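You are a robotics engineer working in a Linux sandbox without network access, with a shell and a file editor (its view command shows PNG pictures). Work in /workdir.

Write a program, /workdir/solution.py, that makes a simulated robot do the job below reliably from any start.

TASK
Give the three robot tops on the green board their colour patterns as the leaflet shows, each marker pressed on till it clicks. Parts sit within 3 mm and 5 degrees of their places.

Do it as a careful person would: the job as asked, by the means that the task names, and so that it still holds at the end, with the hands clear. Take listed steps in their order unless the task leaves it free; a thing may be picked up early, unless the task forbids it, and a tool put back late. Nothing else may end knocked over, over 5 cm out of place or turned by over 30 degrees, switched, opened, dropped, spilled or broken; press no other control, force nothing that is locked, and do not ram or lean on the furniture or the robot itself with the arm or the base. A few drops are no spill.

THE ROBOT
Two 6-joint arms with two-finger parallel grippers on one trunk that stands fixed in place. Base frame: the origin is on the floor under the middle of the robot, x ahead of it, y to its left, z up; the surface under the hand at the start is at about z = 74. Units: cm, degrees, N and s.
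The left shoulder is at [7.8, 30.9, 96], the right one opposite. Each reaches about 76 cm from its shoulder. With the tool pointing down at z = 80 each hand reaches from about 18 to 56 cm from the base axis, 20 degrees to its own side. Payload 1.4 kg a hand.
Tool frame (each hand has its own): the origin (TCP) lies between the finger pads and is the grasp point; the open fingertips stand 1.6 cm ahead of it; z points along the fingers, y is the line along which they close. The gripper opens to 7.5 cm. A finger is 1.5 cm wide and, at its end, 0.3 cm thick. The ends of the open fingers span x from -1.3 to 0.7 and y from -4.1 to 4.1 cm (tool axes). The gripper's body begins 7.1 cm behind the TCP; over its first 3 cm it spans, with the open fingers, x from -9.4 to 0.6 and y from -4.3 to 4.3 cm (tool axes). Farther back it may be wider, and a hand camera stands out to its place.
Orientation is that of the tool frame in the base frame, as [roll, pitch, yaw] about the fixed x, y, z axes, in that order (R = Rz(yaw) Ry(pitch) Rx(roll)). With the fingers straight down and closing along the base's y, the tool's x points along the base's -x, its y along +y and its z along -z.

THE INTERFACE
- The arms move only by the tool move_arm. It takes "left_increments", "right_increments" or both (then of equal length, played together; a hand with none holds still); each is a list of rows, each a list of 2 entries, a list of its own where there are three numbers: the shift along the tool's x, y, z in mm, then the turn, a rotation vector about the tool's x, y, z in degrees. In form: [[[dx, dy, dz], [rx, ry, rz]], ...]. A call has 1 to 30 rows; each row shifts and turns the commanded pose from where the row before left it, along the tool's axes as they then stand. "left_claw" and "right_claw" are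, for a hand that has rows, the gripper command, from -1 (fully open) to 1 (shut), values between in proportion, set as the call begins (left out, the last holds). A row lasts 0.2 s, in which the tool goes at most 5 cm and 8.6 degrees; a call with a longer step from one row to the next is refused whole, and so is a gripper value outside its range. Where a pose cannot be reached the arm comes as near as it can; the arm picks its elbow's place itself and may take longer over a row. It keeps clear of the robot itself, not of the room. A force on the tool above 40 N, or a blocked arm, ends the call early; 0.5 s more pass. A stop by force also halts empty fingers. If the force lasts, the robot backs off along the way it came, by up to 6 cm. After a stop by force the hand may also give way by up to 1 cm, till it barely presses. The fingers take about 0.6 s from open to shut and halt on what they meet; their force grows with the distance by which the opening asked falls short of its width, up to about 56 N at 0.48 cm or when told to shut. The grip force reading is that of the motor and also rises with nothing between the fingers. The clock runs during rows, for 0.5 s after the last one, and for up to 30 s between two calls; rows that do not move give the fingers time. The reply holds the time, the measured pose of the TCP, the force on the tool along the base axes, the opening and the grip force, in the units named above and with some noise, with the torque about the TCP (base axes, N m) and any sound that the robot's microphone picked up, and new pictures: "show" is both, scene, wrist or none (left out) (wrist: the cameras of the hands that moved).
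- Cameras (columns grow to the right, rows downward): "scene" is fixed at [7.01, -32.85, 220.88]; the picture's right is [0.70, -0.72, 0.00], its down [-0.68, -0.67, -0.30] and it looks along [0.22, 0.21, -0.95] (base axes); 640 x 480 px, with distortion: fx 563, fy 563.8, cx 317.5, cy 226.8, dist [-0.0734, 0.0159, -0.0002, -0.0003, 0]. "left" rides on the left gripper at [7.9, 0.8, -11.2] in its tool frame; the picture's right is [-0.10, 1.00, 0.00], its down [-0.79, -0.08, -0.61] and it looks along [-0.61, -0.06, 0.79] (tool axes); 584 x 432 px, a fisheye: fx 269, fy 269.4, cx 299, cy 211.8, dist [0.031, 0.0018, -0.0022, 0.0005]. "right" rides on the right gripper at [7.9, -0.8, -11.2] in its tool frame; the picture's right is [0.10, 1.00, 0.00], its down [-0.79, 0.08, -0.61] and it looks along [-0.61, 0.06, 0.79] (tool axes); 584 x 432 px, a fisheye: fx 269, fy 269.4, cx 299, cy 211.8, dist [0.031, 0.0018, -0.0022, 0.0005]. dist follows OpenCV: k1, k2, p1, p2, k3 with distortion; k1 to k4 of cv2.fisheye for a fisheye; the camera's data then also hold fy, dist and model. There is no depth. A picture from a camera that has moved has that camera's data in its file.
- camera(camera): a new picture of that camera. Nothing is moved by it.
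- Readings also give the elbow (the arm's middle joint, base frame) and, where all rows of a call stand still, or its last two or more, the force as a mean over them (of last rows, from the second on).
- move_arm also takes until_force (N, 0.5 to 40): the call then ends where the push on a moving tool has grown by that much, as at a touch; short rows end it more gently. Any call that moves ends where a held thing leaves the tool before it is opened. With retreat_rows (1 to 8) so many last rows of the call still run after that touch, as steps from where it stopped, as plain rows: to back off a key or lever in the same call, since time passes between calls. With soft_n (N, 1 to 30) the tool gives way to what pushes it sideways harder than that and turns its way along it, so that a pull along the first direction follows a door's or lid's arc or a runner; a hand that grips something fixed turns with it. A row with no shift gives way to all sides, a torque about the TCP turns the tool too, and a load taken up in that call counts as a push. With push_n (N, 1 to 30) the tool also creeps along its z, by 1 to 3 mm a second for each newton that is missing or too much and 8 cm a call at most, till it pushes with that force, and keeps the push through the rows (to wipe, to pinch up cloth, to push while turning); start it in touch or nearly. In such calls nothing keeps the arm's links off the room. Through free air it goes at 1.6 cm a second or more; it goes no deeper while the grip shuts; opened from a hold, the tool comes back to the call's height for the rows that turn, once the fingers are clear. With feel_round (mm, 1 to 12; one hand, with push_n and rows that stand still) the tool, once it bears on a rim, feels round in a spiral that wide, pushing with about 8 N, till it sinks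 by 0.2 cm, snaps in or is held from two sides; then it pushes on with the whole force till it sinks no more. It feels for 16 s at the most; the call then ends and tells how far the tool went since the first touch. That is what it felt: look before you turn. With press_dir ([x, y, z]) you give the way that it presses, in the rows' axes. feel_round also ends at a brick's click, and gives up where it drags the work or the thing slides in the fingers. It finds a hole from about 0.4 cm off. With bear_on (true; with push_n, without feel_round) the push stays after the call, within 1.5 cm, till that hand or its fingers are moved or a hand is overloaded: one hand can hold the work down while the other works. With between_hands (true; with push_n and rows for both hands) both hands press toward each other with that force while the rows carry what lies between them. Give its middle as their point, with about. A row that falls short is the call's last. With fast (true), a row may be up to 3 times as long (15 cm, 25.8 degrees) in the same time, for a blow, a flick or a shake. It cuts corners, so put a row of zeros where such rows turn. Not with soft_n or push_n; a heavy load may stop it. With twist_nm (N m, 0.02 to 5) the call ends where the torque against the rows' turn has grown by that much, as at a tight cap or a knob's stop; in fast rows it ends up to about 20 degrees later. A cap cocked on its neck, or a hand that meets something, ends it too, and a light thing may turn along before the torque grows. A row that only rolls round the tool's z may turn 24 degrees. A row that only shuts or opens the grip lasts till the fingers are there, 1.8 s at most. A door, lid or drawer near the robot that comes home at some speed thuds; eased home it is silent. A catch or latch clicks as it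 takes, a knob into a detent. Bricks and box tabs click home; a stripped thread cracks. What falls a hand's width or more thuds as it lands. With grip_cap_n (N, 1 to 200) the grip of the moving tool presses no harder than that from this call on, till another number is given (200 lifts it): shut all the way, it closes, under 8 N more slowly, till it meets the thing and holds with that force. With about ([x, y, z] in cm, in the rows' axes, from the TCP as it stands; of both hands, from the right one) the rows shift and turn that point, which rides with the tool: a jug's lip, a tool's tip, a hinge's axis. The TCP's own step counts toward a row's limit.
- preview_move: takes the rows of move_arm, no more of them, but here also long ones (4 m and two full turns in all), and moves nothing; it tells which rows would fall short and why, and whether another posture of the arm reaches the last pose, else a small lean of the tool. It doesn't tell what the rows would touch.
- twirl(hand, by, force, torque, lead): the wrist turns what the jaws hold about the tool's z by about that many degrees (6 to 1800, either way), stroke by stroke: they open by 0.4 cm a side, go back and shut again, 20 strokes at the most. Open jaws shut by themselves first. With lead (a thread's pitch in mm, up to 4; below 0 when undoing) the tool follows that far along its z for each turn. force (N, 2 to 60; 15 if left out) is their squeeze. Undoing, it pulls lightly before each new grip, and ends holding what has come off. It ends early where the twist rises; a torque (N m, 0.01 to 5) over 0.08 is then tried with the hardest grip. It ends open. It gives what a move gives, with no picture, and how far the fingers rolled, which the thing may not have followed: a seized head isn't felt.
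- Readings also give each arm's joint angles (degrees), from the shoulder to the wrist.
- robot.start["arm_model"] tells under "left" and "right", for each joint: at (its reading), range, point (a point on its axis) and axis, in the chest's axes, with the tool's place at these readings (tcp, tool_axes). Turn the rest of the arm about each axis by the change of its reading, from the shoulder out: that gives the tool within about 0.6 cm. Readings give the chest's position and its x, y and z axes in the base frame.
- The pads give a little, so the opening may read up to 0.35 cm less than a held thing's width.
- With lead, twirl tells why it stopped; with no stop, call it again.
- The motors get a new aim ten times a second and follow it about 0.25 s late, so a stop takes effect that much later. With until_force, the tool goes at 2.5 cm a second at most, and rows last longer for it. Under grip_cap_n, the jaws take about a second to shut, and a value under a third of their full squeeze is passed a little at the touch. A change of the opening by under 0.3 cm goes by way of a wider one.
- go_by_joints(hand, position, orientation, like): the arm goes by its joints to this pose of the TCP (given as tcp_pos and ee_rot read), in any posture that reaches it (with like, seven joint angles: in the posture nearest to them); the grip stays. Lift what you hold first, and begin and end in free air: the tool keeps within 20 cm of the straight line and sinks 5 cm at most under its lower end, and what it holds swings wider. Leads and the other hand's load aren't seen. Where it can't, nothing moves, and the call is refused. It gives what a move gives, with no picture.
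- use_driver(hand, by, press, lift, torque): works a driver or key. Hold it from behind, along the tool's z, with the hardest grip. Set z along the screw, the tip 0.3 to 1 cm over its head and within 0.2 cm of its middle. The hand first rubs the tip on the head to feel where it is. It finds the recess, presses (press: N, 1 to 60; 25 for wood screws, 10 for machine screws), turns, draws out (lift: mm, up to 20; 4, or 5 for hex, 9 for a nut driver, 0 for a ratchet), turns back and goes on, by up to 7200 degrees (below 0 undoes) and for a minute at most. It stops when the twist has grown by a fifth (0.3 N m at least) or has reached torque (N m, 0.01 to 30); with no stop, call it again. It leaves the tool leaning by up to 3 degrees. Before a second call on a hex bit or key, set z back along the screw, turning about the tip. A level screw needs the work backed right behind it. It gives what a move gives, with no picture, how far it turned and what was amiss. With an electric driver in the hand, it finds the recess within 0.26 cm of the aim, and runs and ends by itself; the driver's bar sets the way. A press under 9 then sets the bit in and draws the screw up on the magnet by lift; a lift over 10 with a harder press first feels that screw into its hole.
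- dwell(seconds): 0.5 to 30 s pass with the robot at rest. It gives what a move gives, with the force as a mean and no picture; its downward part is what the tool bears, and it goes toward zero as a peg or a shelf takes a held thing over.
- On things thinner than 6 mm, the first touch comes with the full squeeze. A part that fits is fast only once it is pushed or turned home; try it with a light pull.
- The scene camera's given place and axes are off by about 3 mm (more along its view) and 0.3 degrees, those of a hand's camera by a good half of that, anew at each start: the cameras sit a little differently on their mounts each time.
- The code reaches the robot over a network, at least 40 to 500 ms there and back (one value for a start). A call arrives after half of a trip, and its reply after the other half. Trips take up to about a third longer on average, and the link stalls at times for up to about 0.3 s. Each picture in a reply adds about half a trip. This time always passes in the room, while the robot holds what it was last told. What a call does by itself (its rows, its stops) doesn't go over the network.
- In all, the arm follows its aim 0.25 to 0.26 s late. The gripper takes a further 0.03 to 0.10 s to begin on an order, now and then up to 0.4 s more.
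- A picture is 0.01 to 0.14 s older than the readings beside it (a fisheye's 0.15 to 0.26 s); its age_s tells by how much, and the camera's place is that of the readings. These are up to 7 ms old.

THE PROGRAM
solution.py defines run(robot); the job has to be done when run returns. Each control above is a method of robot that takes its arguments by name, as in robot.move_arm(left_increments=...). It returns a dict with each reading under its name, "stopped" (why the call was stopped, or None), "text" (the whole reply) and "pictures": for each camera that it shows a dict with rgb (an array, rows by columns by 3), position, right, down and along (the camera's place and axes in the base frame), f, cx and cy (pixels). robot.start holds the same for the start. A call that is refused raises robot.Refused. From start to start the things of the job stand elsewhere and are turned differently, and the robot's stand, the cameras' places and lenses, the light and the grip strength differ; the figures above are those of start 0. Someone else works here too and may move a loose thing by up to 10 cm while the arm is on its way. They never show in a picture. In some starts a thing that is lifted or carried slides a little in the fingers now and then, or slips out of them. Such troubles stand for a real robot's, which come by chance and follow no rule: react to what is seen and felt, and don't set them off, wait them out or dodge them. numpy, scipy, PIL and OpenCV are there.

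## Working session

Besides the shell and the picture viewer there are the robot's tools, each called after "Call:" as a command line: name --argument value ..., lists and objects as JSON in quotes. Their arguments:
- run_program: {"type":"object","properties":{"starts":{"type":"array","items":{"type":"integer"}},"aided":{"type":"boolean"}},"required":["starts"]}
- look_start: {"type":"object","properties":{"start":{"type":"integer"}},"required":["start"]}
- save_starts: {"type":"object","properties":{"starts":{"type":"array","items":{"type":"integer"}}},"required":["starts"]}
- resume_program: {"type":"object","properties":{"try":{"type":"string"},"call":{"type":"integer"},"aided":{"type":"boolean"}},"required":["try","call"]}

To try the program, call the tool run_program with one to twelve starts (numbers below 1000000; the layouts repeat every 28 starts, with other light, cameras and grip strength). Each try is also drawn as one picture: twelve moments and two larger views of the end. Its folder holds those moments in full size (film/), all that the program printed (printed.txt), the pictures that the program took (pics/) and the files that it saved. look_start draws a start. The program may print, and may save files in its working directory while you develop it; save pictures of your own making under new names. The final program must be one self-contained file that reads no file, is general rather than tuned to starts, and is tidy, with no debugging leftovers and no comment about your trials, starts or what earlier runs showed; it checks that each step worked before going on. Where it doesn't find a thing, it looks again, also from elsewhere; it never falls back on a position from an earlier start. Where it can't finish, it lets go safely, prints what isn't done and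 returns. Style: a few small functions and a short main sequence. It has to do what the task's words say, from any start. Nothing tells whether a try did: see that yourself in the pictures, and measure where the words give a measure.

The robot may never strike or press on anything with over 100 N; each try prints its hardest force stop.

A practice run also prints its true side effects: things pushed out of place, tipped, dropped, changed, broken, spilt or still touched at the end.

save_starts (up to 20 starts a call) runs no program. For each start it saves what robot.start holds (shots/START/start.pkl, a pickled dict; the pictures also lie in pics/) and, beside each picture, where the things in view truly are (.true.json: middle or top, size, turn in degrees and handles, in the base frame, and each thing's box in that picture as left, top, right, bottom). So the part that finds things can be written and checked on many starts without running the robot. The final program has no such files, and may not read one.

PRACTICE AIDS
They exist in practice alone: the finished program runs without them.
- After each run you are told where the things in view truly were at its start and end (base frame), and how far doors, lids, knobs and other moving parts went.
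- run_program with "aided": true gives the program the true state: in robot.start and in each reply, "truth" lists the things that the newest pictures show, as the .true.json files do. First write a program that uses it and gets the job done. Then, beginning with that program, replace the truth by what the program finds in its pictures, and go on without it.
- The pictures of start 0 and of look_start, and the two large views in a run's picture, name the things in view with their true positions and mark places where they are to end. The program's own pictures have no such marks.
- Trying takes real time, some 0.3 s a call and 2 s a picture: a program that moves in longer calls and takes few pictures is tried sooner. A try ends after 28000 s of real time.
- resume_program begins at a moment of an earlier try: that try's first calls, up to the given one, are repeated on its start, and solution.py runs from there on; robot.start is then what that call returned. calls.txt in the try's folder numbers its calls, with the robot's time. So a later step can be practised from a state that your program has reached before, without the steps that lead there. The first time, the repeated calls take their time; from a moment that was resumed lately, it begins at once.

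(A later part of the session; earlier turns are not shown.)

```bash
cd /workdir; sed 's/array//g; s/np.float64//g' runs/007_start0/printed.txt | cut -c1-190
```

```text
==== green near left of the right top (0, 0) 10
 hover 14 [-0.54  0.9   2.98]
  1.2 14 [-0.5   0.26  1.07]
  0 12 [-0.03  0.04  0.03]
  grip w 3.86 plan [0.07 0.   1.41] plane [ 0.01 -0.17  1.48] fit (([-0.1 , -0.17,  1.67]), (0.4181583135296878), (0.9844559585492227), 191) free (([-0.11, -0.17,  1.67]), (0.372827078957742
  carry 18 (([-0.07, -0.17,  1.62]), (0.8737814570941027), (0.9794871794871794), 193)
  align 18 [0.06 0.02 1.18] tilt [-0. -0.  1.]
  down 0.6 18 [0.09 0.04 0.65] F [0.84, -0.01, 1.95] slip [ 0.01 -0.    0.  ] -0.1 (([ 46.2, -21.9,  77.3]), 0)
  down 0.2 18 [0.03 0.02 0.38] F [0.58, -0.49, 3.29] slip [ 0.01 -0.    0.  ] -0.1 (([ 46.1, -21.9,  77. ]), 0)
  down -0.1 18 [0.05 0.02 0.37] F [0.83, 0.14, 5.99] slip [ 0.   -0.    0.01] 0.0 (([ 46.1, -21.9,  77. ]), 0)
   !! 17 {'heard': 'snap'}
  down -0.4 18 [0.13 0.04 0.3 ] F [0.35, 0.03, 6.35] slip [ 0. -0.  0.] -0.0 (([ 46.3, -21.8,  76.4]), 0)
  down -0.7 18 [ 0.21  0.06 -0.22] F [-0.04, -0.41, 7.83] slip [-0.  0.  0.] 0.1 (([ 46.3, -21.8,  76.4]), 0)
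  down -1.0 18 [ 0.21  0.06 -0.22] F [-0.14, -0.06, 8.57] slip [-0.03  0.    0.04] 0.2 (([ 46.3, -21.8,  76.4]), 0)
  after 20 (([ 46.3, -21.8,  76.4]), 0)
==== blue centre of the right top (0.1, 0) 15
 hover 7 [-0.28  0.6   3.32]
  1.2 7 [0.06 0.35 1.55]
  0 6 [-0.04  0.07  0.04]
  grip w 4.89 plan [0.13 0.   1.44] plane [ 0.11 -0.17  1.48] fit (([ 0.02, -0.17,  1.63]), (0.2329724097551075), (0.9831223628691983), 235) free (([ 0.02, -0.17,  1.64]), (0.213019365608259
  carry 12 (([ 0.1 , -0.17,  1.51]), (0.4374712521124505), (0.9959677419354839), 246)
  align 11 [ 0.05 -0.24  1.19] tilt [ 0. -0.  1.]
  align 11 [-0.03 -0.04  1.04] tilt [ 0. -0.  1.]
  down 0.6 11 [ 0.12 -0.03  0.77] F [-0.28, -0.34, 2.01] slip [-0.02 -0.    0.04] 0.1 (([ 49.8, -27.4,  77.2]), 0)
  down 0.2 10 [ 0.06 -0.    0.19] F [-0.2, -0.44, 1.91] slip [-0.03 -0.    0.05] 0.1 (([ 49.8, -27.3,  76.7]), 0)
  down -0.1 10 [0.11 0.01 0.04] F [0.47, -0.55, 2.94] slip [-0.04 -0.    0.06] 0.0 (([ 49.8, -27.3,  76.5]), 0)
  down -0.4 10 [0.11 0.02 0.02] F [0.0, -0.5, 4.28] slip [-0.03 -0.    0.05] 0.1 (([ 49.8, -27.3,  76.5]), 0)
   !! 34 {'heard': 'snap'}
  down -0.7 10 [ 0.08  0.02 -0.08] F [-0.22, 0.44, 6.51] slip [-0.03 -0.    0.05] 0.1 (([ 49.8, -27.3,  76.4]), 0)
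  down -1.0 10 [ 0.08  0.02 -0.09] F [0.03, 0.28, 8.31] slip [-0.04 -0.    0.06] -0.1 (([ 49.8, -27.3,  76.4]), 0)
  after 14 (([ 49.8, -27.3,  76.4]), 0)
==== pink near right of the right top (0, 0.2) 10
 hover 7 [-0.2   0.79  3.  ]
  1.2 7 [-0.05  0.26  1.42]
  0 6 [ 0.15 -0.09  0.25]
  grip w 3.89 plan [0.07 0.   1.41] plane [ 0.23 -0.18  1.64] fit (([ 0.13, -0.18,  1.81]), (-0.08200624078195418), (0.9851485148514851), 200) free (([ 0.13, -0.18,  1.81]), (-0.108889576821
  carry 11 (([ 0.24, -0.18,  1.64]), (-0.0449012442247871), (0.9622641509433962), 210)
  align 11 [ 0.03 -0.29  1.12] tilt [ 0.   -0.01  1.  ]
  align 10 [-0.15  0.1   1.05] tilt [ 0.01 -0.    1.  ]
  align 10 [-0.06  0.09  1.05] tilt [ 0.01 -0.01  1.  ]
  align 11 [0.16 0.03 1.2 ] tilt [ 0.01 -0.    1.  ]
  align 11 [ 0.16 -0.04  1.23] tilt [ 0.01 -0.    1.  ]
  down 0.6 11 [0.02 0.14 0.82] F [0.36, 0.04, 2.18] slip [-0. -0.  0.] 0.0 (([ 46.2, -32.6,  77.3]), 1)
  down 0.2 9 [-0.07  0.21  0.49] F [-0.72, -0.34, 4.83] slip [-0.01 -0.    0.  ] 0.0 (([ 46.1, -32.6,  77. ]), 1)
  down -0.1 9 [-0.05  0.21  0.48] F [-0.79, -0.43, 6.0] slip [-0.01 -0.01  0.  ] -0.0 (([ 46.1, -32.6,  77. ]), 1)
  down -0.4 9 [-0.05  0.22  0.49] F [-1.39, -0.84, 8.14] slip [-0.01 -0.01  0.  ] 0.0 (([ 46.2, -32.6,  77. ]), 1)
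  down -0.7 10 [-0.02  0.19  0.5 ] F [-1.63, -0.54, 9.47] slip [-0.   -0.01  0.  ] -0.1 (([ 46.2, -32.6,  77. ]), 1)
  down -1.0 9 [-0.   0.2  0.5] F [-2.52, -0.44, 11.12] slip [-0.01 -0.01  0.  ] -0.1 (([ 46.2, -32.6,  77. ]), 0)
  after 12 (([ 46.3, -32.8,  76.5]), 0)
==== green far right of the right top (0.3, 0) 20
 hover 6 [-0.45  1.25  2.61]
  1.2 5 [-0.21  0.17  1.22]
  0 5 [-0.09  0.06  0.  ]
  grip w 3.85 plan [0.2  0.   1.46] plane [ 0.05 -0.17  1.55] fit (([-0.15, -0.16,  1.88]), (1.5611026951400138), (0.989010989010989), 180) free (([-0.16, -0.16,  1.89]), (1.541327211244619)
  carry 6 (([-0.08, -0.16,  1.83]), (0.5779564667586987), (0.96875), 190)
  align 8 [ 0.04 -0.31  1.3 ] tilt [-0.01  0.    1.  ]
  align 8 [-0.05 -0.14  1.18] tilt [-0.01  0.    1.  ]
  align 8 [-0.01 -0.05  1.03] tilt [-0. -0.  1.]
  down 0.6 8 [ 0.24 -0.02  0.72] F [0.69, -0.43, 2.07] slip [-0.01 -0.    0.  ] 0.7 (([ 55.3, -30.8,  77.3]), 1)
  down 0.2 8 [ 0.28 -0.02  0.33] F [-0.21, -0.61, 2.42] slip [-0.01 -0.   -0.  ] 0.6 (([ 55.4, -30.8,  76.9]), 1)
  down -0.1 8 [ 0.23  0.   -0.01] F [0.17, -0.86, 2.25] slip [-0.01 -0.   -0.  ] 0.6 (([ 55.3, -30.8,  76.6]), 1)
  down -0.4 8 [ 0.23  0.01 -0.08] F [-1.4, -0.67, 3.57] slip [-0.02 -0.   -0.01] 1.1 (([ 55.3, -30.8,  76.5]), 1)
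   !! 70 {'heard': 'snap'}
  down -0.7 8 [ 0.21 -0.   -0.15] F [-2.38, -0.54, 4.19] slip [-0.03 -0.01 -0.01] 0.9 (([ 55.3, -30.8,  76.4]), 1)
  down -1.0 7 [ 0.19 -0.01 -0.18] F [-1.03, -0.23, 6.95] slip [-0.02  0.   -0.01] 0.0 (([ 55.3, -30.8,  76.4]), 0)
  after 9 (([ 55.3, -30.8,  76.4]), 0)
==== yellow centre of the middle top (0, -0.4) 20
 hover 14 [ 0.09 -1.03  2.61]
  1.2 12 [ 0.15 -0.06  1.24]
  0 10 [-0.05  0.05 -0.06]
  grip w 4.86 plan [0.2  0.   1.46] plane [ 0.18 -0.18  1.39] fit (([ 0.05, -0.17,  1.61]), (-0.21357360053692098), (0.9836734693877551), 243) free (([ 0.05, -0.17,  1.61]), (-0.228958804762
  carry 11 (([ 0.15, -0.16,  1.47]), (0.6856475836653195), (0.9728682170542635), 256)
  align 13 [-0.06  0.27  1.3 ] tilt [-0. -0.  1.]
  align 13 [0.02 0.14 1.1 ] tilt [-0.01 -0.    1.  ]
  align 13 [0.13 0.02 1.38] tilt [-0. -0.  1.]
  align 14 [-0.01 -0.05  1.15] tilt [-0. -0.  1.]
  down 0.6 12 [-0.02 -0.46  0.65] F [0.12, -0.21, 1.98] slip [-0.01 -0.01  0.01] 0.3 (([49.7, -9.5, 77.1]), 0)
  down 0.2 13 [-0.07 -0.48  0.48] F [-2.26, -1.7, 3.74] slip [-0.01 -0.01  0.  ] 0.4 (([49.6, -9.6, 77. ]), 0)
  down -0.1 13 [ 0.24 -0.34  0.49] F [-0.37, -0.55, 3.96] slip [-0.01 -0.01  0.  ] 0.3 (([49.9, -9.4, 77. ]), 1)
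  down -0.4 12 [ 0.25 -0.33  0.49] F [-0.62, -0.93, 6.5] slip [-0.01 -0.01  0.  ] 0.4 (([49.9, -9.4, 77. ]), 1)
  down -0.7 13 [ 0.28 -0.31  0.49] F [-1.0, -1.47, 8.04] slip [-0.01 -0.01  0.01] 0.4 (([50. , -9.4, 77. ]), 1)
  down -1.0 12 [ 0.31 -0.3   0.49] F [-1.85, -1.74, 8.89] slip [-0.01 -0.01  0.01] 0.4 (([50. , -9.4, 77. ]), 1)
  after 14 (([50.1, -9.4, 76.9]), 12)
==== green near right of the middle top (-0.2, 0) 25
 hover 9 [-1.14 -0.03  2.68]
  1.2 7 [-0.17  0.02  1.14]
  0 8 [-0.26 -0.11 -0.11]
  grip w 3.86 plan [0.27 0.   1.47] plane [-0.04 -0.18  1.47] fit (([-0.14, -0.17,  1.62]), (1.1342893367968538), (0.9672131147540983), 181) free (([-0.14, -0.17,  1.63]), (1.073503134665550
  carry 13 (([-0.15, -0.17,  1.67]), (0.8181822687208672), (0.9726775956284153), 181)
  align 11 [-0.1  -0.18  1.06] tilt [-0.  0.  1.]
  align 13 [ 0.09 -0.09  1.2 ] tilt [-0.01 -0.    1.  ]
  align 12 [ 0.04 -0.08  1.09] tilt [-0.01 -0.    1.  ]
  align 12 [ 0.21 -0.    1.28] tilt [-0.01 -0.    1.  ]
  align 12 [-0.09 -0.03  1.05] tilt [-0. -0.  1.]
  down 0.6 10 [-0.26 -0.02  0.6 ] F [0.25, -0.39, 2.22] slip [ 0.01  0.01 -0.  ] -0.2 (([ 45.7, -14.6,  77.2]), 1)
  down 0.2 10 [-0.1   0.06  0.37] F [-0.11, -0.48, 2.01] slip [ 0.03  0.01 -0.04] -0.1 (([ 45.9, -14.5,  77. ]), 0)
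  down -0.1 11 [0.01 0.1  0.37] F [-0.58, -0.41, 3.4] slip [ 0.    0.01 -0.  ] -0.0 (([ 46. , -14.5,  77. ]), 0)
  down -0.4 10 [ 0.26  0.13 -0.08] F [0.13, -0.6, 3.35] slip [-0.01  0.02 -0.01] 0.2 (([ 46.3, -14.5,  76.5]), 0)
  down -0.7 10 [ 0.29  0.16 -0.12] F [-0.11, -0.37, 3.61] slip [-0.    0.01 -0.01] 0.1 (([ 46.3, -14.5,  76.5]), 0)
   !! 108 {'heard': 'snap'}
  down -1.0 9 [ 0.31  0.11 -0.23] F [0.03, -0.33, 5.25] slip [-0.01  0.   -0.01] 0.7 (([ 46.3, -14.5,  76.4]), 0)
  after 15 (([ 46.3, -14.5,  76.4]), 0)
==== pink far right of the middle top (0, 0) 30
 hover 2 [0.07 2.84 2.49]
  1.2 2 [-0.18  0.46  1.19]
  0 2 [-0.12  0.08  0.05]
  grip w 3.84 plan [0.33 0.   1.47] plane [ 0.21 -0.19  1.66] fit (([-0.02, -0.17,  2.05]), (1.2811099038227654), (0.9891304347826086), 182) free (([-0.03, -0.17,  2.06]), (1.267186675032855
  carry 12 (([ 0.01, -0.14,  2.07]), (2.4499650961153168), (0.9617486338797814), 181)
  align 12 [-0.24 -0.33  0.45] tilt [0.02 0.01 1.  ]
  align 11 [-0.04 -0.09  0.84] tilt [0. 0. 1.]
  align 11 [-0.01 -0.03  0.96] tilt [ 0. -0.  1.]
  down 0.6 11 [ 0.03 -0.05  0.81] F [1.13, -0.71, 2.08] slip [-0.02 -0.02 -0.01] 1.0 (([ 55.1, -12.6,  77.4]), 1)
  down 0.2 11 [ 0.02 -0.04  0.4 ] F [-0.93, -0.8, 3.14] slip [-0.02 -0.01 -0.01] 1.1 (([ 55.1, -12.6,  77. ]), 1)
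  down -0.1 12 [ 0.03 -0.03  0.4 ] F [-1.97, -1.27, 4.18] slip [-0.02 -0.01 -0.02] 1.1 (([ 55.1, -12.6,  77. ]), 1)
   !! 123 {'heard': 'snap'}
  down -0.4 9 [ 0.25  0.1  -0.22] F [-0.89, -0.47, 3.25] slip [-0.02 -0.01 -0.02] 1.1 (([ 55.3, -12.5,  76.4]), 0)
  down -0.7 9 [ 0.25  0.1  -0.22] F [-1.33, -0.47, 4.94] slip [-0.02 -0.02 -0.02] 1.0 (([ 55.3, -12.5,  76.4]), 0)
  down -1.0 9 [ 0.25  0.09 -0.22] F [-0.51, -0.56, 7.18] slip [-0.02 -0.01 -0.01] 1.0 (([ 55.3, -12.5,  76.4]), 0)
  after 11 (([ 55.3, -12.5,  76.4]), 0)
```

```bash
cd /workdir && ls && cat src/a_geometry.py src/b_vision.py
```

```text
an1.py
an10.py
an2.py
an3.py
an4.py
an5.py
an6.py
an7.py
an8.py
an9.py
dev.py
e1.py
e2.py
e3.py
e4.py
lib0.py
pics
runs
sheet.py
shots
solution.py
src
start0
tmp
vis0.py
"""Press the colour markers onto the three robot tops, as the leaflet shows.

Each wrist picture is matched against the studs and markers, which gives the arm's true
pose. All aiming is done in that measured pose. Units: cm, degrees, N.
"""
from dataclasses import dataclass
from itertools import product

import cv2
import numpy as np
from scipy.ndimage import map_coordinates
from scipy.optimize import least_squares
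from scipy.spatial.transform import Rotation

# The leaflet's steps in their order, each as: centre, far left, far right, near left, near right.
PATTERNS = {
    "left": ("blue", "green", "pink", "pink", "green"),
    "middle": ("yellow", "pink", "green", "green", "green"),
    "right": ("blue", "pink", "pink", "green", "pink"),
}
# Studs in the board's frame (x away from the robot, y to the left), in the same order.
STUDS = np.array([(x, y + top) for top in (18.3, 0.0, -18.3) for x, y in
                  ((0, 0), (5.477, 3.5), (5.477, -3.5), (-3.5, 5.477), (-3.5, -5.477))])
BOARD_HALF = np.array([10.5, 28.3])
RADIUS = {"green": 2.0, "pink": 2.0, "blue": 2.5, "yellow": 2.5}
TABLE_Z = 74.0
LOOSE_Z = TABLE_Z + 0.5      # middle of a marker that lies on the table
STUD_Z = TABLE_Z + 2.22      # middle of a stud
SEATED_Z = TABLE_Z + 2.4     # middle of a marker that is home
UP = np.array([0.0, 0.0, 1.0])


# ---------------------------------------------------------------- geometry

def turn(vector):
    """Rotation matrix of a rotation vector in degrees."""
    return cv2.Rodrigues(np.radians(np.asarray(vector, float)))[0]


def pose(position, rotation=np.eye(3)):
    matrix = np.eye(4)
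    matrix[:3, :3], matrix[:3, 3] = rotation, position
    return matrix


def apply(matrix, points):
    return np.asarray(points) @ matrix[:3, :3].T + matrix[:3, 3]


def unit(vectors):
    return vectors / np.linalg.norm(vectors, axis=-1, keepdims=True)


def attitude(yaw, tilt):
    """Tool axes with a level closing line; the fingers lean by tilt towards the heading yaw."""
    return turn([0, 0, yaw]) @ turn([0, -tilt, 0]) @ np.diag([-1.0, 1.0, -1.0])


def forward(joints, base):
    """Tool pose at the joint angles: waist, shoulder, elbow, wrist pitch, swing and roll."""
    waist, shoulder, elbow, pitch, swing, roll = joints
    return (pose(base, turn([0, 0, waist])) @ pose([2, 0, 0], turn([0, shoulder, 0]))
            @ pose([0, 0, 26.4], turn([0, elbow - 90, 0])) @ pose([24.5, 0, 6], turn([0, pitch, 0]))
            @ pose([7.4, 0, 0], turn([0, 0, swing - 90]) @ turn([roll, 0, 0]))
            @ pose([16.63, 0, -4.4], turn([0, 90, 0])))


def inverse(tool, base):
    """Joint angles for a tool pose; beyond its reach the arm is stretched towards it."""
    wrist = apply(tool, [-4.4, 0, -16.63]) - base
    waist = np.degrees(np.arctan2(wrist[1], wrist[0]))
    wrist, x, z = np.array([wrist, tool[:3, 0], tool[:3, 2]]) @ turn([0, 0, waist])
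    dip = np.arctan2(-z[2], z[0])
    out, high = wrist[0] - 2 - 7.4 * np.cos(dip), wrist[2] + 7.4 * np.sin(dip)
    upper, fore = 26.4, np.hypot(24.5, 6)
    span = np.clip(np.hypot(out, high), 2.0, upper + fore - 1e-6)
    shoulder = np.arctan2(out, high) - np.arccos((span**2 + upper**2 - fore**2) / (2 * span * upper))
    elbow = np.arccos((span**2 - upper**2 - fore**2) / (2 * upper * fore)) + np.arctan2(6, 24.5)
    unrolled = np.array([-np.sin(dip), 0, -np.cos(dip)])
    roll = np.arctan2(np.cross(unrolled, x) @ z, unrolled @ x)
    rest = [shoulder, elbow, dip + np.pi / 2 - shoulder - elbow, np.arccos(np.clip(-z[1], -1, 1)), roll]
    return np.r_[waist, np.degrees(rest)]


# ---------------------------------------------------------------- pictures

HUES = {"green": (100, 150, 0.0), "pink": (310, 350, 0.58),
        "blue": (212, 245, 0.52), "yellow": (34, 65, 0.85)}       # hue range, least saturation
CONTRAST = {"green": (-1, 1, -1), "pink": (1, -1.6, 1), "blue": (-0.5, -0.5, 1), "yellow": (0.3, 0.7, -1.3)}


@dataclass
class Sighting:
    """A stud or a marker in the camera's frame; the distance is judged from its size."""
    kind: str
    ray: np.ndarray
    distance: float
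    pixels: float        # apparent radius


class Picture:
    """A fisheye picture of a wrist camera and what is found in it."""

    def __init__(self, data):
        self.rgb = data["rgb"].astype(np.float32)
        self.focal = np.array([data["f"], data["fy"]])
        self.middle = np.array([data["cx"], data["cy"]])
        self.lens = [*data["dist"][::-1], 1.0]
        axes = np.c_[data["right"], data["down"], data["along"]]
        self.pose = pose(data["position"], Rotation.from_matrix(axes).as_matrix())
        self.outlines = {colour: self._outlines(colour, mask) for colour, mask in self._masks().items()}

    def rays(self, pixels):
        flat = (np.reshape(pixels, (-1, 2)) - self.middle) / self.focal
        bent = angle = np.maximum(np.linalg.norm(flat, axis=1), 1e-9)
        for _ in range(6):
            angle = bent / np.polyval(self.lens, angle**2)
        return np.c_[flat * (np.sin(angle) / bent)[:, None], np.cos(angle)]

    def project(self, points):
        off = np.maximum(np.hypot(points[:, 0], points[:, 1]), 1e-9)
        angle = np.arctan2(off, points[:, 2])
        return points[:, :2] * (angle * np.polyval(self.lens, angle**2) / off)[:, None] * self.focal + self.middle

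    def _masks(self):
        smooth = cv2.GaussianBlur(self.rgb, (0, 0), 0.8)
        hue, saturation, value = cv2.split(cv2.cvtColor(smooth, cv2.COLOR_RGB2HSV))
        masks = {colour: (hue > low) & (hue < high) & (saturation > least) & (value > 28)
                 for colour, (low, high, least) in HUES.items()}
        masks["green"] &= smooth[..., 1] > 1.68 * (smooth[..., 0] + smooth[..., 2]) + 1   # purer than the board
        return {colour: cv2.morphologyEx(mask.astype(np.uint8), cv2.MORPH_OPEN, np.ones((3, 3)))
                for colour, mask in masks.items()}

    def _outlines(self, colour, mask):
        """Rays through the sub-pixel edge of each patch of a colour."""
        score = cv2.GaussianBlur(self.rgb @ np.float32(CONTRAST[colour]), (0, 0), 0.6)
        steps, found = np.arange(-3, 4.01, 0.25), []
        for contour in cv2.findContours(mask, cv2.RETR_EXTERNAL, cv2.CHAIN_APPROX_NONE)[0]:
            if cv2.contourArea(contour) < 30:
                continue
            points = contour[:, 0].astype(float)
            along = np.roll(points, -2, 0) - np.roll(points, 2, 0)
            normal = unit(np.c_[-along[:, 1], along[:, 0]] + 1e-6)
            probe = points[:, None] + steps[:, None] * normal[:, None]
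            profile = map_coordinates(score, [probe[..., 1], probe[..., 0]], order=1, mode="nearest")
            drop = profile[:, :-4] - profile[:, 4:]
            weight = np.clip(drop - 0.5 * drop.max(1, keepdims=True), 0, None) + 1e-6
            edge = points + normal * (weight @ steps[2:-2] / weight.sum(1) + 0.2)[:, None]
            keep = (points > 2).all(1) & (points < np.array(mask.shape[::-1]) - 3).all(1) & (drop.max(1) > 4)
            if keep.sum() >= max(16, 0.5 * len(keep)):
                found.append(self.rays(edge[keep]))
        return found

    def miss(self, rays, centre, normal, radius, either_rim=True):
        """Pixels by which rays pass outside a marker's silhouette, or its upper rim if that is nearer."""
        sink = np.minimum(rays @ normal, -0.03)
        flat, middle = rays - np.outer(rays @ normal, normal), centre - (centre @ normal) * normal
        top, bottom = (centre @ normal + 0.5) / sink, (centre @ normal - 0.5) / sink

        def gap(reach):
            aside = flat * reach[:, None] - middle
            size = np.maximum(np.linalg.norm(aside, axis=1), 1e-9)
            slant = np.hypot(1, (aside * rays).sum(1) / size / sink)
            return self.focal[0] * (size - radius) / slant / np.abs(reach)

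        outer = gap(np.clip(flat @ middle / np.maximum((flat**2).sum(1), 1e-9), top, bottom))
        upper = gap(top) if either_rim else outer
        return np.where(np.abs(outer) < np.abs(upper), outer, upper)

    def markers(self, normal):
        """The patches that have the shape of a marker whose axis is normal."""
        found = []
        for colour, outlines in self.outlines.items():
            for rays in outlines:
                radius, ray = RADIUS[colour], unit(rays.mean(0))
                centre = ray * radius / np.sin(np.percentile(np.arccos(np.clip(rays @ ray, -1, 1)), 92))
                if ray @ normal > -0.12 or np.linalg.norm(centre) > 75:
                    continue
                for either_rim, loss in ((False, "soft_l1"), (True, "cauchy")):
                    fit = least_squares(lambda c: self.miss(rays, c, normal, radius, either_rim), centre,
                                        loss=loss, f_scale=0.5, max_nfev=12)
                    centre = fit.x
                distance = np.linalg.norm(centre)
                pixels, on_edge = self.focal[0] * radius / distance, np.abs(fit.fun) < 1.0
                if on_edge.mean() > 0.62 and on_edge.sum() > 2.6 * pixels:
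                    found.append(Sighting(colour, centre / distance, distance, pixels))
        return found

    def studs(self):
        """Small white spots on black."""
        grey, least, most = self.rgb.mean(2), self.rgb.min(2), self.rgb.max(2)
        ground = cv2.morphologyEx(cv2.GaussianBlur(grey, (0, 0), 1), cv2.MORPH_OPEN, np.ones((37, 37)))
        white = (least > 1.6 * ground + 22) & (least > 0.55 * most)
        _, labels, stats, _ = cv2.connectedComponentsWithStats(white.astype(np.uint8))
        found = []
        for label, (x, y, w, h, area) in enumerate(stats):
            inside = min(x, y, grey.shape[1] - x - w, grey.shape[0] - y - h) >= 5
            if not (inside and 5 <= area <= 900 and area > 0.5 * w * h and max(w, h) < 1.9 * min(w, h)):
                continue
            window = np.s_[y - 5:y + h + 5, x - 5:x + w + 5]
            away = cv2.distanceTransform((labels[window] != label).astype(np.uint8), cv2.DIST_L2, 3)
            ring, patch = (away > 2.5) & (away < 4.5), grey[window]
            top, base = np.percentile(patch[away == 0], 80), np.median(patch[ring])
            if base > 0.33 * top or np.percentile(most[window][ring], 70) > 0.55 * top:
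                continue
            weight = np.clip(2.5 * (patch - base) / (top - base) - 0.4, 0, 1) * (away < 2.5)
            centre = (np.mgrid[window][::-1] * weight).sum((1, 2)) / weight.sum()
            pixels = np.sqrt(weight.sum() / np.pi)
            found.append(Sighting("stud", self.rays(centre)[0], self.focal[0] * 0.57 / pixels, pixels))
        return found
```

```bash
cd /workdir && cat src/c_arm.py src/d_world.py
```

```text
# ---------------------------------------------------------------- the arm

LOW = np.array([-140.0, -85.0, 20.0, -85.0, 5.0, -115.0])       # usable joint ranges
HIGH = np.array([140.0, 115.0, 172.0, 86.0, 175.0, 115.0])
LAG = np.array([0.25, 1.25, 1.05, 0.9, 0.55, 0.55])
CARRY_Z = TABLE_Z + 9.0
STILL = [[0.0, 0.0, 0.0], [0.0, 0.0, 0.0]]


class Arm:
    """One arm, steered in joint space. Its readings differ from the truth by offsets, and its
    joints rest short of their command by a friction lag; both are learnt as it works."""

    def __init__(self, robot, name):
        self.robot, self.name = robot, name
        self.side = 1 if name == "left" else -1
        self.base = np.array([6.0, 30.0 * self.side, 96.0])
        self.offsets = np.zeros(6)
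        self.lag = np.array([LAG, LAG])    # for falling and for rising joint angles
        self.take(robot.start)
        self.command = self.reading
        self.mount = np.linalg.inv(self.reading) @ Picture(robot.start["pictures"][name]).pose
        self.held = None

    def take(self, reply):
        self.reply = reply
        axes = Rotation.from_euler("xyz", reply[self.name + "_ee_rot"], degrees=True).as_matrix()
        self.reading = pose(reply[self.name + "_tcp_pos"], axes)
        self.joints = inverse(self.reading, self.base)
        self.width = reply[self.name + "_gripper_width"]

    @property
    def tool(self):
        return forward(self.joints + self.offsets, self.base)

    def joints_for(self, tool):
        return inverse(tool, self.base) - self.offsets

    def play(self, path, opening=None, rest=0, look=False, **options):
        """Command a list of joint angles, a row for each (more where the step is too long)."""
        rows = []
        for joints in path:
            step = np.linalg.inv(self.command) @ forward(np.clip(joints, LOW - 2, HIGH + 2), self.base)
            spin = Rotation.from_matrix(step[:3, :3]).as_rotvec(degrees=True)
            parts = int(max(np.linalg.norm(step[:3, 3]) / 4.8, np.linalg.norm(spin) / 8.3)) + 1
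            rows += [[(10 * step[:3, 3] @ turn(spin * k / parts) / parts).tolist(), (spin / parts).tolist()]
                     for k in range(parts)]
            self.command = self.command @ step
        rows += [STILL] * rest
        if opening is not None:
            options[self.name + "_claw"] = float(np.clip(1 - opening / 3.75, -1, 1))
        heard = ""
        for first in range(0, len(rows), 30):
            if look and first + 30 >= len(rows):
                options["show"] = "wrist"
            self.take(self.robot.move_arm(**{self.name + "_increments": rows[first:first + 30]}, **options))
            heard += self.reply["text"]
            if self.reply["stopped"]:
                self.command = self.reading
                break
        return heard

    def follow(self, tools, rest=2, learn=False, **options):
        """Go through true tool poses, leading each joint by its friction lag."""
        aim, way, path = self.joints, np.zeros(6), []
        lead = np.clip(inverse(self.command, self.base) - self.joints, -self.lag[0], self.lag[1])
        for tool in tools:
            step = self.joints_for(tool) - aim
            moves = np.abs(step) > 0.05
            way, aim = np.where(moves, np.sign(step), way), aim + step * moves
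            path.append(aim + np.select([way > 0, way < 0], [self.lag[1], -self.lag[0]], 0.6 * lead))
        heard = self.play(path, rest=rest, **options)
        if learn:
            short = way * (aim - self.joints)
            self.lag = np.clip(self.lag + 0.5 * short * [way < 0, way > 0], 0.2 * LAG, 1.9 * LAG)
        return heard

    def shift(self, goal, stride=1.0, **options):
        """Go straight to a true tool pose nearby, a stride to a row."""
        start = self.tool
        spin = Rotation.from_matrix(goal[:3, :3] @ start[:3, :3].T).as_rotvec(degrees=True)
        way = goal[:3, 3] - start[:3, 3]
        count = int(max(np.linalg.norm(way) / stride, np.linalg.norm(spin) / 4)) + 1
        parts = np.sin(np.arange(1, count + 1) / count * np.pi / 2)
        return self.follow([pose(start[:3, 3] + t * way, turn(t * spin) @ start[:3, :3]) for t in parts], **options)

    def polar(self, tool):
        """A pose as bearing and distance from the shoulder, height, heading and tilt."""
        x, y = tool[:2, 3] - self.base[:2]
        yaw = np.degrees(np.arctan2(-tool[0, 1], tool[1, 1]))
        bearing = np.degrees(np.arctan2(y, x))
        tilt = np.degrees(np.arctan2(-tool[2, 0], -tool[2, 2]))
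        return np.array([bearing, np.hypot(x, y), tool[2, 3], (yaw - bearing + 180) % 360 - 180, tilt])

    def travel(self, goal, **options):
        """Rise to the carrying height, swing round and come down to a true tool pose."""
        start, end = self.polar(self.tool), self.polar(goal)
        corners = [start, start.copy(), end.copy(), end]
        for corner in corners[1:3]:
            corner[2] = max(corner[2], CARRY_Z)
            corner[1] = min(corner[1], max(corner[1] - 1.0, 24.0))
        tools = []
        for a, b in zip(corners, corners[1:]):
            change = np.abs(b - a)
            count = int(max(np.radians(change[0]) * max(a[1], b[1]) / 3.2, change[1] / 3.2, change[2] / 2.2,
                            (change[0] + change[3]) / 7.5, change[4] / 5)) + 1
            for bearing, distance, z, heading, tilt in np.linspace(a, b, count + 1)[1:]:
                x, y, _ = self.base + turn([0, 0, bearing]) @ [distance, 0, 0]
                tools.append(pose([x, y, z], attitude(bearing + heading, tilt)))
        return self.follow(tools, **options)

    def picture(self):
        return Picture(self.reply["pictures"][self.name])


# ---------------------------------------------------------------- the map of the table

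@dataclass(eq=False)
class Marker:
    colour: str
    centre: np.ndarray
    error: float         # how well its place is known


@dataclass(eq=False)
class Slot:
    name: str
    colour: str
    stud: np.ndarray
    filled: bool = False

    @property
    def seat(self):
        return np.array([*self.stud[:2], SEATED_Z])


def on_plane(camera, rays, z):
    """Where rays of a camera meet the level plane at height z."""
    rays = rays @ camera[:3, :3].T
    return camera[:3, 3] + rays * ((z - camera[2, 3]) / np.minimum(rays[..., 2], -1e-3))[..., None]


def nudged(matrix, change):
    return pose(matrix[:3, 3] + change[:3], turn(change[3:]) @ matrix[:3, :3])


def camera_over_board(picture):
    """The camera's pose in the board's frame, if the picture shows the studs of all three tops."""
    rays = np.array([stud.ray for stud in picture.studs()]).reshape(-1, 3)
    seen, model = on_plane(picture.pose, rays, STUD_Z)[:, :2] @ [1, 1j], STUDS @ [1, 1j]
    guesses = []
    for a, b, k in product(seen, seen, range(10)):
        scale = (a - b) / (model[k] - model[k + 5])
        if abs(scale - 1) < 0.5:
            gaps = np.abs(seen[:, None] - (a + scale * (model - model[k]))).min(0)
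            guesses.append((np.minimum(gaps, 2.0).sum(), a - scale * model[k], scale))
    if not guesses:
        return None
    _, middle, scale = min(guesses, key=lambda guess: guess[0])
    camera = np.linalg.inv(pose([middle.real, middle.imag, 0], turn([0, 0, np.angle(scale, deg=True)]))) @ picture.pose
    gaps = np.abs(seen[:, None] - (middle + scale * model))
    points = np.c_[STUDS, np.full(len(STUDS), STUD_Z)]
    for gate in (2.0, 1.0, 0.4):
        near = gaps.min(0) < gate
        if near.sum() < 8:
            return None
        matched, start = rays[gaps.argmin(0)[near]], camera
        fit = least_squares(lambda x: 270 * (unit(apply(np.linalg.inv(nudged(start, x)), points[near])) - matched).ravel(),
                            np.zeros(6), loss="soft_l1")
        camera = nudged(start, fit.x)
        gaps = np.linalg.norm(on_plane(camera, rays, STUD_Z)[:, None] - points, axis=2)
    return camera if (gaps.min(0) < 0.4).sum() >= 12 else None


def calibrate(views):
    """The board's pose and the arms' joint offsets that agree with all (arm, joints, camera) views."""
    arms = list({arm.name: arm for arm, _, _ in views}.values())

    def board(x):
        return pose([x[0], x[1], 0], turn([0, 0, x[2]]))

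    def misfit(x):
        errors = [x[3:] / 6]
        for arm, joints, camera in views:
            tool = forward(joints + x[3:].reshape(-1, 6)[arms.index(arm)], arm.base)
            gap = np.linalg.inv(tool @ arm.mount) @ board(x) @ camera
            errors += [gap[:3, 3] / 0.3, Rotation.from_matrix(gap[:3, :3]).as_rotvec(degrees=True) / 0.5,
                       (tool - forward(joints, arm.base))[:3, 3] / 1.2]
        return np.concatenate(errors)

    x = least_squares(misfit, np.r_[45.0, np.zeros(2 + 6 * len(arms))]).x
    for arm, offsets in zip(arms, x[3:].reshape(-1, 6)):
        arm.offsets = offsets
    return board(x)


class Table:
    """Where the studs and the loose markers are."""

    def __init__(self, board):
        self.board, self.loose = board, []
        places = ("centre", "far left", "far right", "near left", "near right")
        wanted = [(f"{place} of the {top} top", colour)
                  for top, colours in PATTERNS.items() for place, colour in zip(places, colours)]
        self.slots = [Slot(name, colour, apply(board, [*stud, STUD_Z])) for (name, colour), stud in zip(wanted, STUDS)]

    def off_board(self, points):
        """Level distance of points from the board; below zero over it."""
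        over = np.abs(apply(np.linalg.inv(self.board), points)[..., :2]) - BOARD_HALF
        return np.where(over.max(-1) > 0, np.linalg.norm(np.maximum(over, 0), axis=-1), over.max(-1))

    def landmarks(self):
        marks = [(slot.colour, slot.seat, 0.05) if slot.filled else ("stud", slot.stud, 0.02) for slot in self.slots]
        marks += [(marker.colour, marker.centre, marker.error) for marker in self.loose]
        return [np.array(column) for column in zip(*marks)]

    def locate(self, arm, picture, sightings):
        """Correct the arm's offsets so that the sightings fall on the landmarks; tells how many do."""
        kinds, points, errors = self.landmarks()
        if not sightings:
            return 0
        rays = np.array([s.ray for s in sightings])
        distances, pixels = np.array([(s.distance, s.pixels) for s in sightings]).T
        is_stud = np.array([s.kind == "stud" for s in sightings])
        alike = np.array([s.kind for s in sightings])[:, None] == kinds
        before, offsets = arm.offsets, arm.offsets

        def seen_from(offsets):
            return apply(np.linalg.inv(forward(arm.joints + offsets, arm.base) @ arm.mount), points)

        for gate in (3.0, 1.6, 0.7):
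            local = seen_from(offsets)
            reach = np.linalg.norm(local, axis=1)
            gaps = np.linalg.norm(rays[:, None] * reach[:, None] - local, axis=2)
            gaps[~alike | (np.abs(np.log(distances[:, None] / reach)) > np.where(is_stud, 0.4, 0.2)[:, None])] = 99
            mark = gaps.argmin(1)
            use = (gaps.min(1) < gate + errors[mark]) & (gaps.argmin(0)[mark] == np.arange(len(mark)))
            if not use.any():
                return 0
            mark = mark[use]
            spread = np.hypot(np.where(is_stud[use], 0.3, 0.5) / picture.focal[0], errors[mark] / reach[mark])
            depth = np.where(is_stud[use], 99, 0.008 + 0.35 / pixels[use])

            def misfit(x):
                local = seen_from(x)[mark]
                fits = np.r_[((unit(local) - rays[use]) / spread[:, None]).ravel(),
                             np.log(np.linalg.norm(local, axis=1) / distances[use]) / depth]
                return np.r_[fits / (1 + (fits / 2)**2)**0.25, (x - before) / 0.6]

            offsets = least_squares(misfit, offsets, max_nfev=10).x
        arm.offsets = offsets
        return int(use.sum())

    def note(self, camera, sightings, firm):
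        """Update the loose markers from a located picture; returns those that it shows."""
        shown, strays = [], []
        for sighting in sightings:
            centre = on_plane(camera, sighting.ray, LOOSE_Z)
            reach = np.linalg.norm(centre - camera[:3, 3])
            if abs(np.log(sighting.distance / reach)) > 0.05 + 1.0 / sighting.pixels or self.off_board(centre) < 0.5:
                continue
            fresh = Marker(sighting.kind, centre, (0.002 + 0.012 / firm**0.5) * reach**2 / (camera[2, 3] - LOOSE_Z))
            known = self.nearest(fresh, self.loose)
            if known and np.linalg.norm(known.centre - centre) < max(3.0, 2 * (known.error + fresh.error)):
                if fresh.error < 1.5 * known.error or np.linalg.norm(known.centre - centre) > 3 * fresh.error:
                    known.centre, known.error = centre, fresh.error
                shown.append(known)
            elif fresh.error < 1.5:
                strays.append(fresh)
        for fresh in strays:
            moved = self.nearest(fresh, [marker for marker in self.loose if marker not in shown])
            if self.missing(fresh.colour) > 0:
                self.loose.append(fresh)
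                shown.append(fresh)
            elif moved:
                moved.centre, moved.error = fresh.centre, fresh.error
                shown.append(moved)
        return shown

    @staticmethod
    def nearest(marker, others):
        alike = [other for other in others if other.colour == marker.colour]
        return min(alike, key=lambda other: np.linalg.norm(other.centre - marker.centre), default=None)

    def missing(self, colour):
        return (sum(slot.colour == colour and not slot.filled for slot in self.slots)
                - sum(marker.colour == colour for marker in self.loose))

    def observe(self, arm):
        """Take in the arm's newest picture; returns it and the loose markers that it shows."""
        picture = arm.picture()
        markers = picture.markers((arm.tool @ arm.mount)[2, :3])
        arm.firm = self.locate(arm, picture, markers + picture.studs())
        return picture, self.note(arm.tool @ arm.mount, markers, arm.firm) if arm.firm else []


def station(arm, x, y, z, yaw, tilt):
    """A tool pose given for the left arm, mirrored for the right one."""
    return pose([x, y * arm.side, z], attitude(yaw * arm.side, tilt))


def park(arm):
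    arm.travel(station(arm, 27, 46, 99, 38, 0), rest=0)


def find_board(arms):
    """Let each arm look at the board until it has seen all of it twice."""
    views = []
    for arm in arms:
        found = 0
        for place in ((35, 6, 100, -12, 12), (38, 16, 97, -28, 16), (30, 0, 100, 0, 5), (41, 4, 98, 5, 15),
                      (30, 14, 102, 10, 0), (36, -6, 100, -25, 10)):
            arm.travel(station(arm, *place), opening=0.5, rest=3, look=True)
            picture = arm.picture()
            camera = camera_over_board(picture)
            if camera is not None:
                views.append((arm, arm.joints, camera, picture))
                found += 1
            if found == 2:
                break
        park(arm)
    if not views:
        return None
    table = Table(calibrate([view[:3] for view in views]))
    for _, _, camera, picture in views:
        table.note(table.board @ camera, picture.markers(camera[2, :3]), 15)
    return table
```

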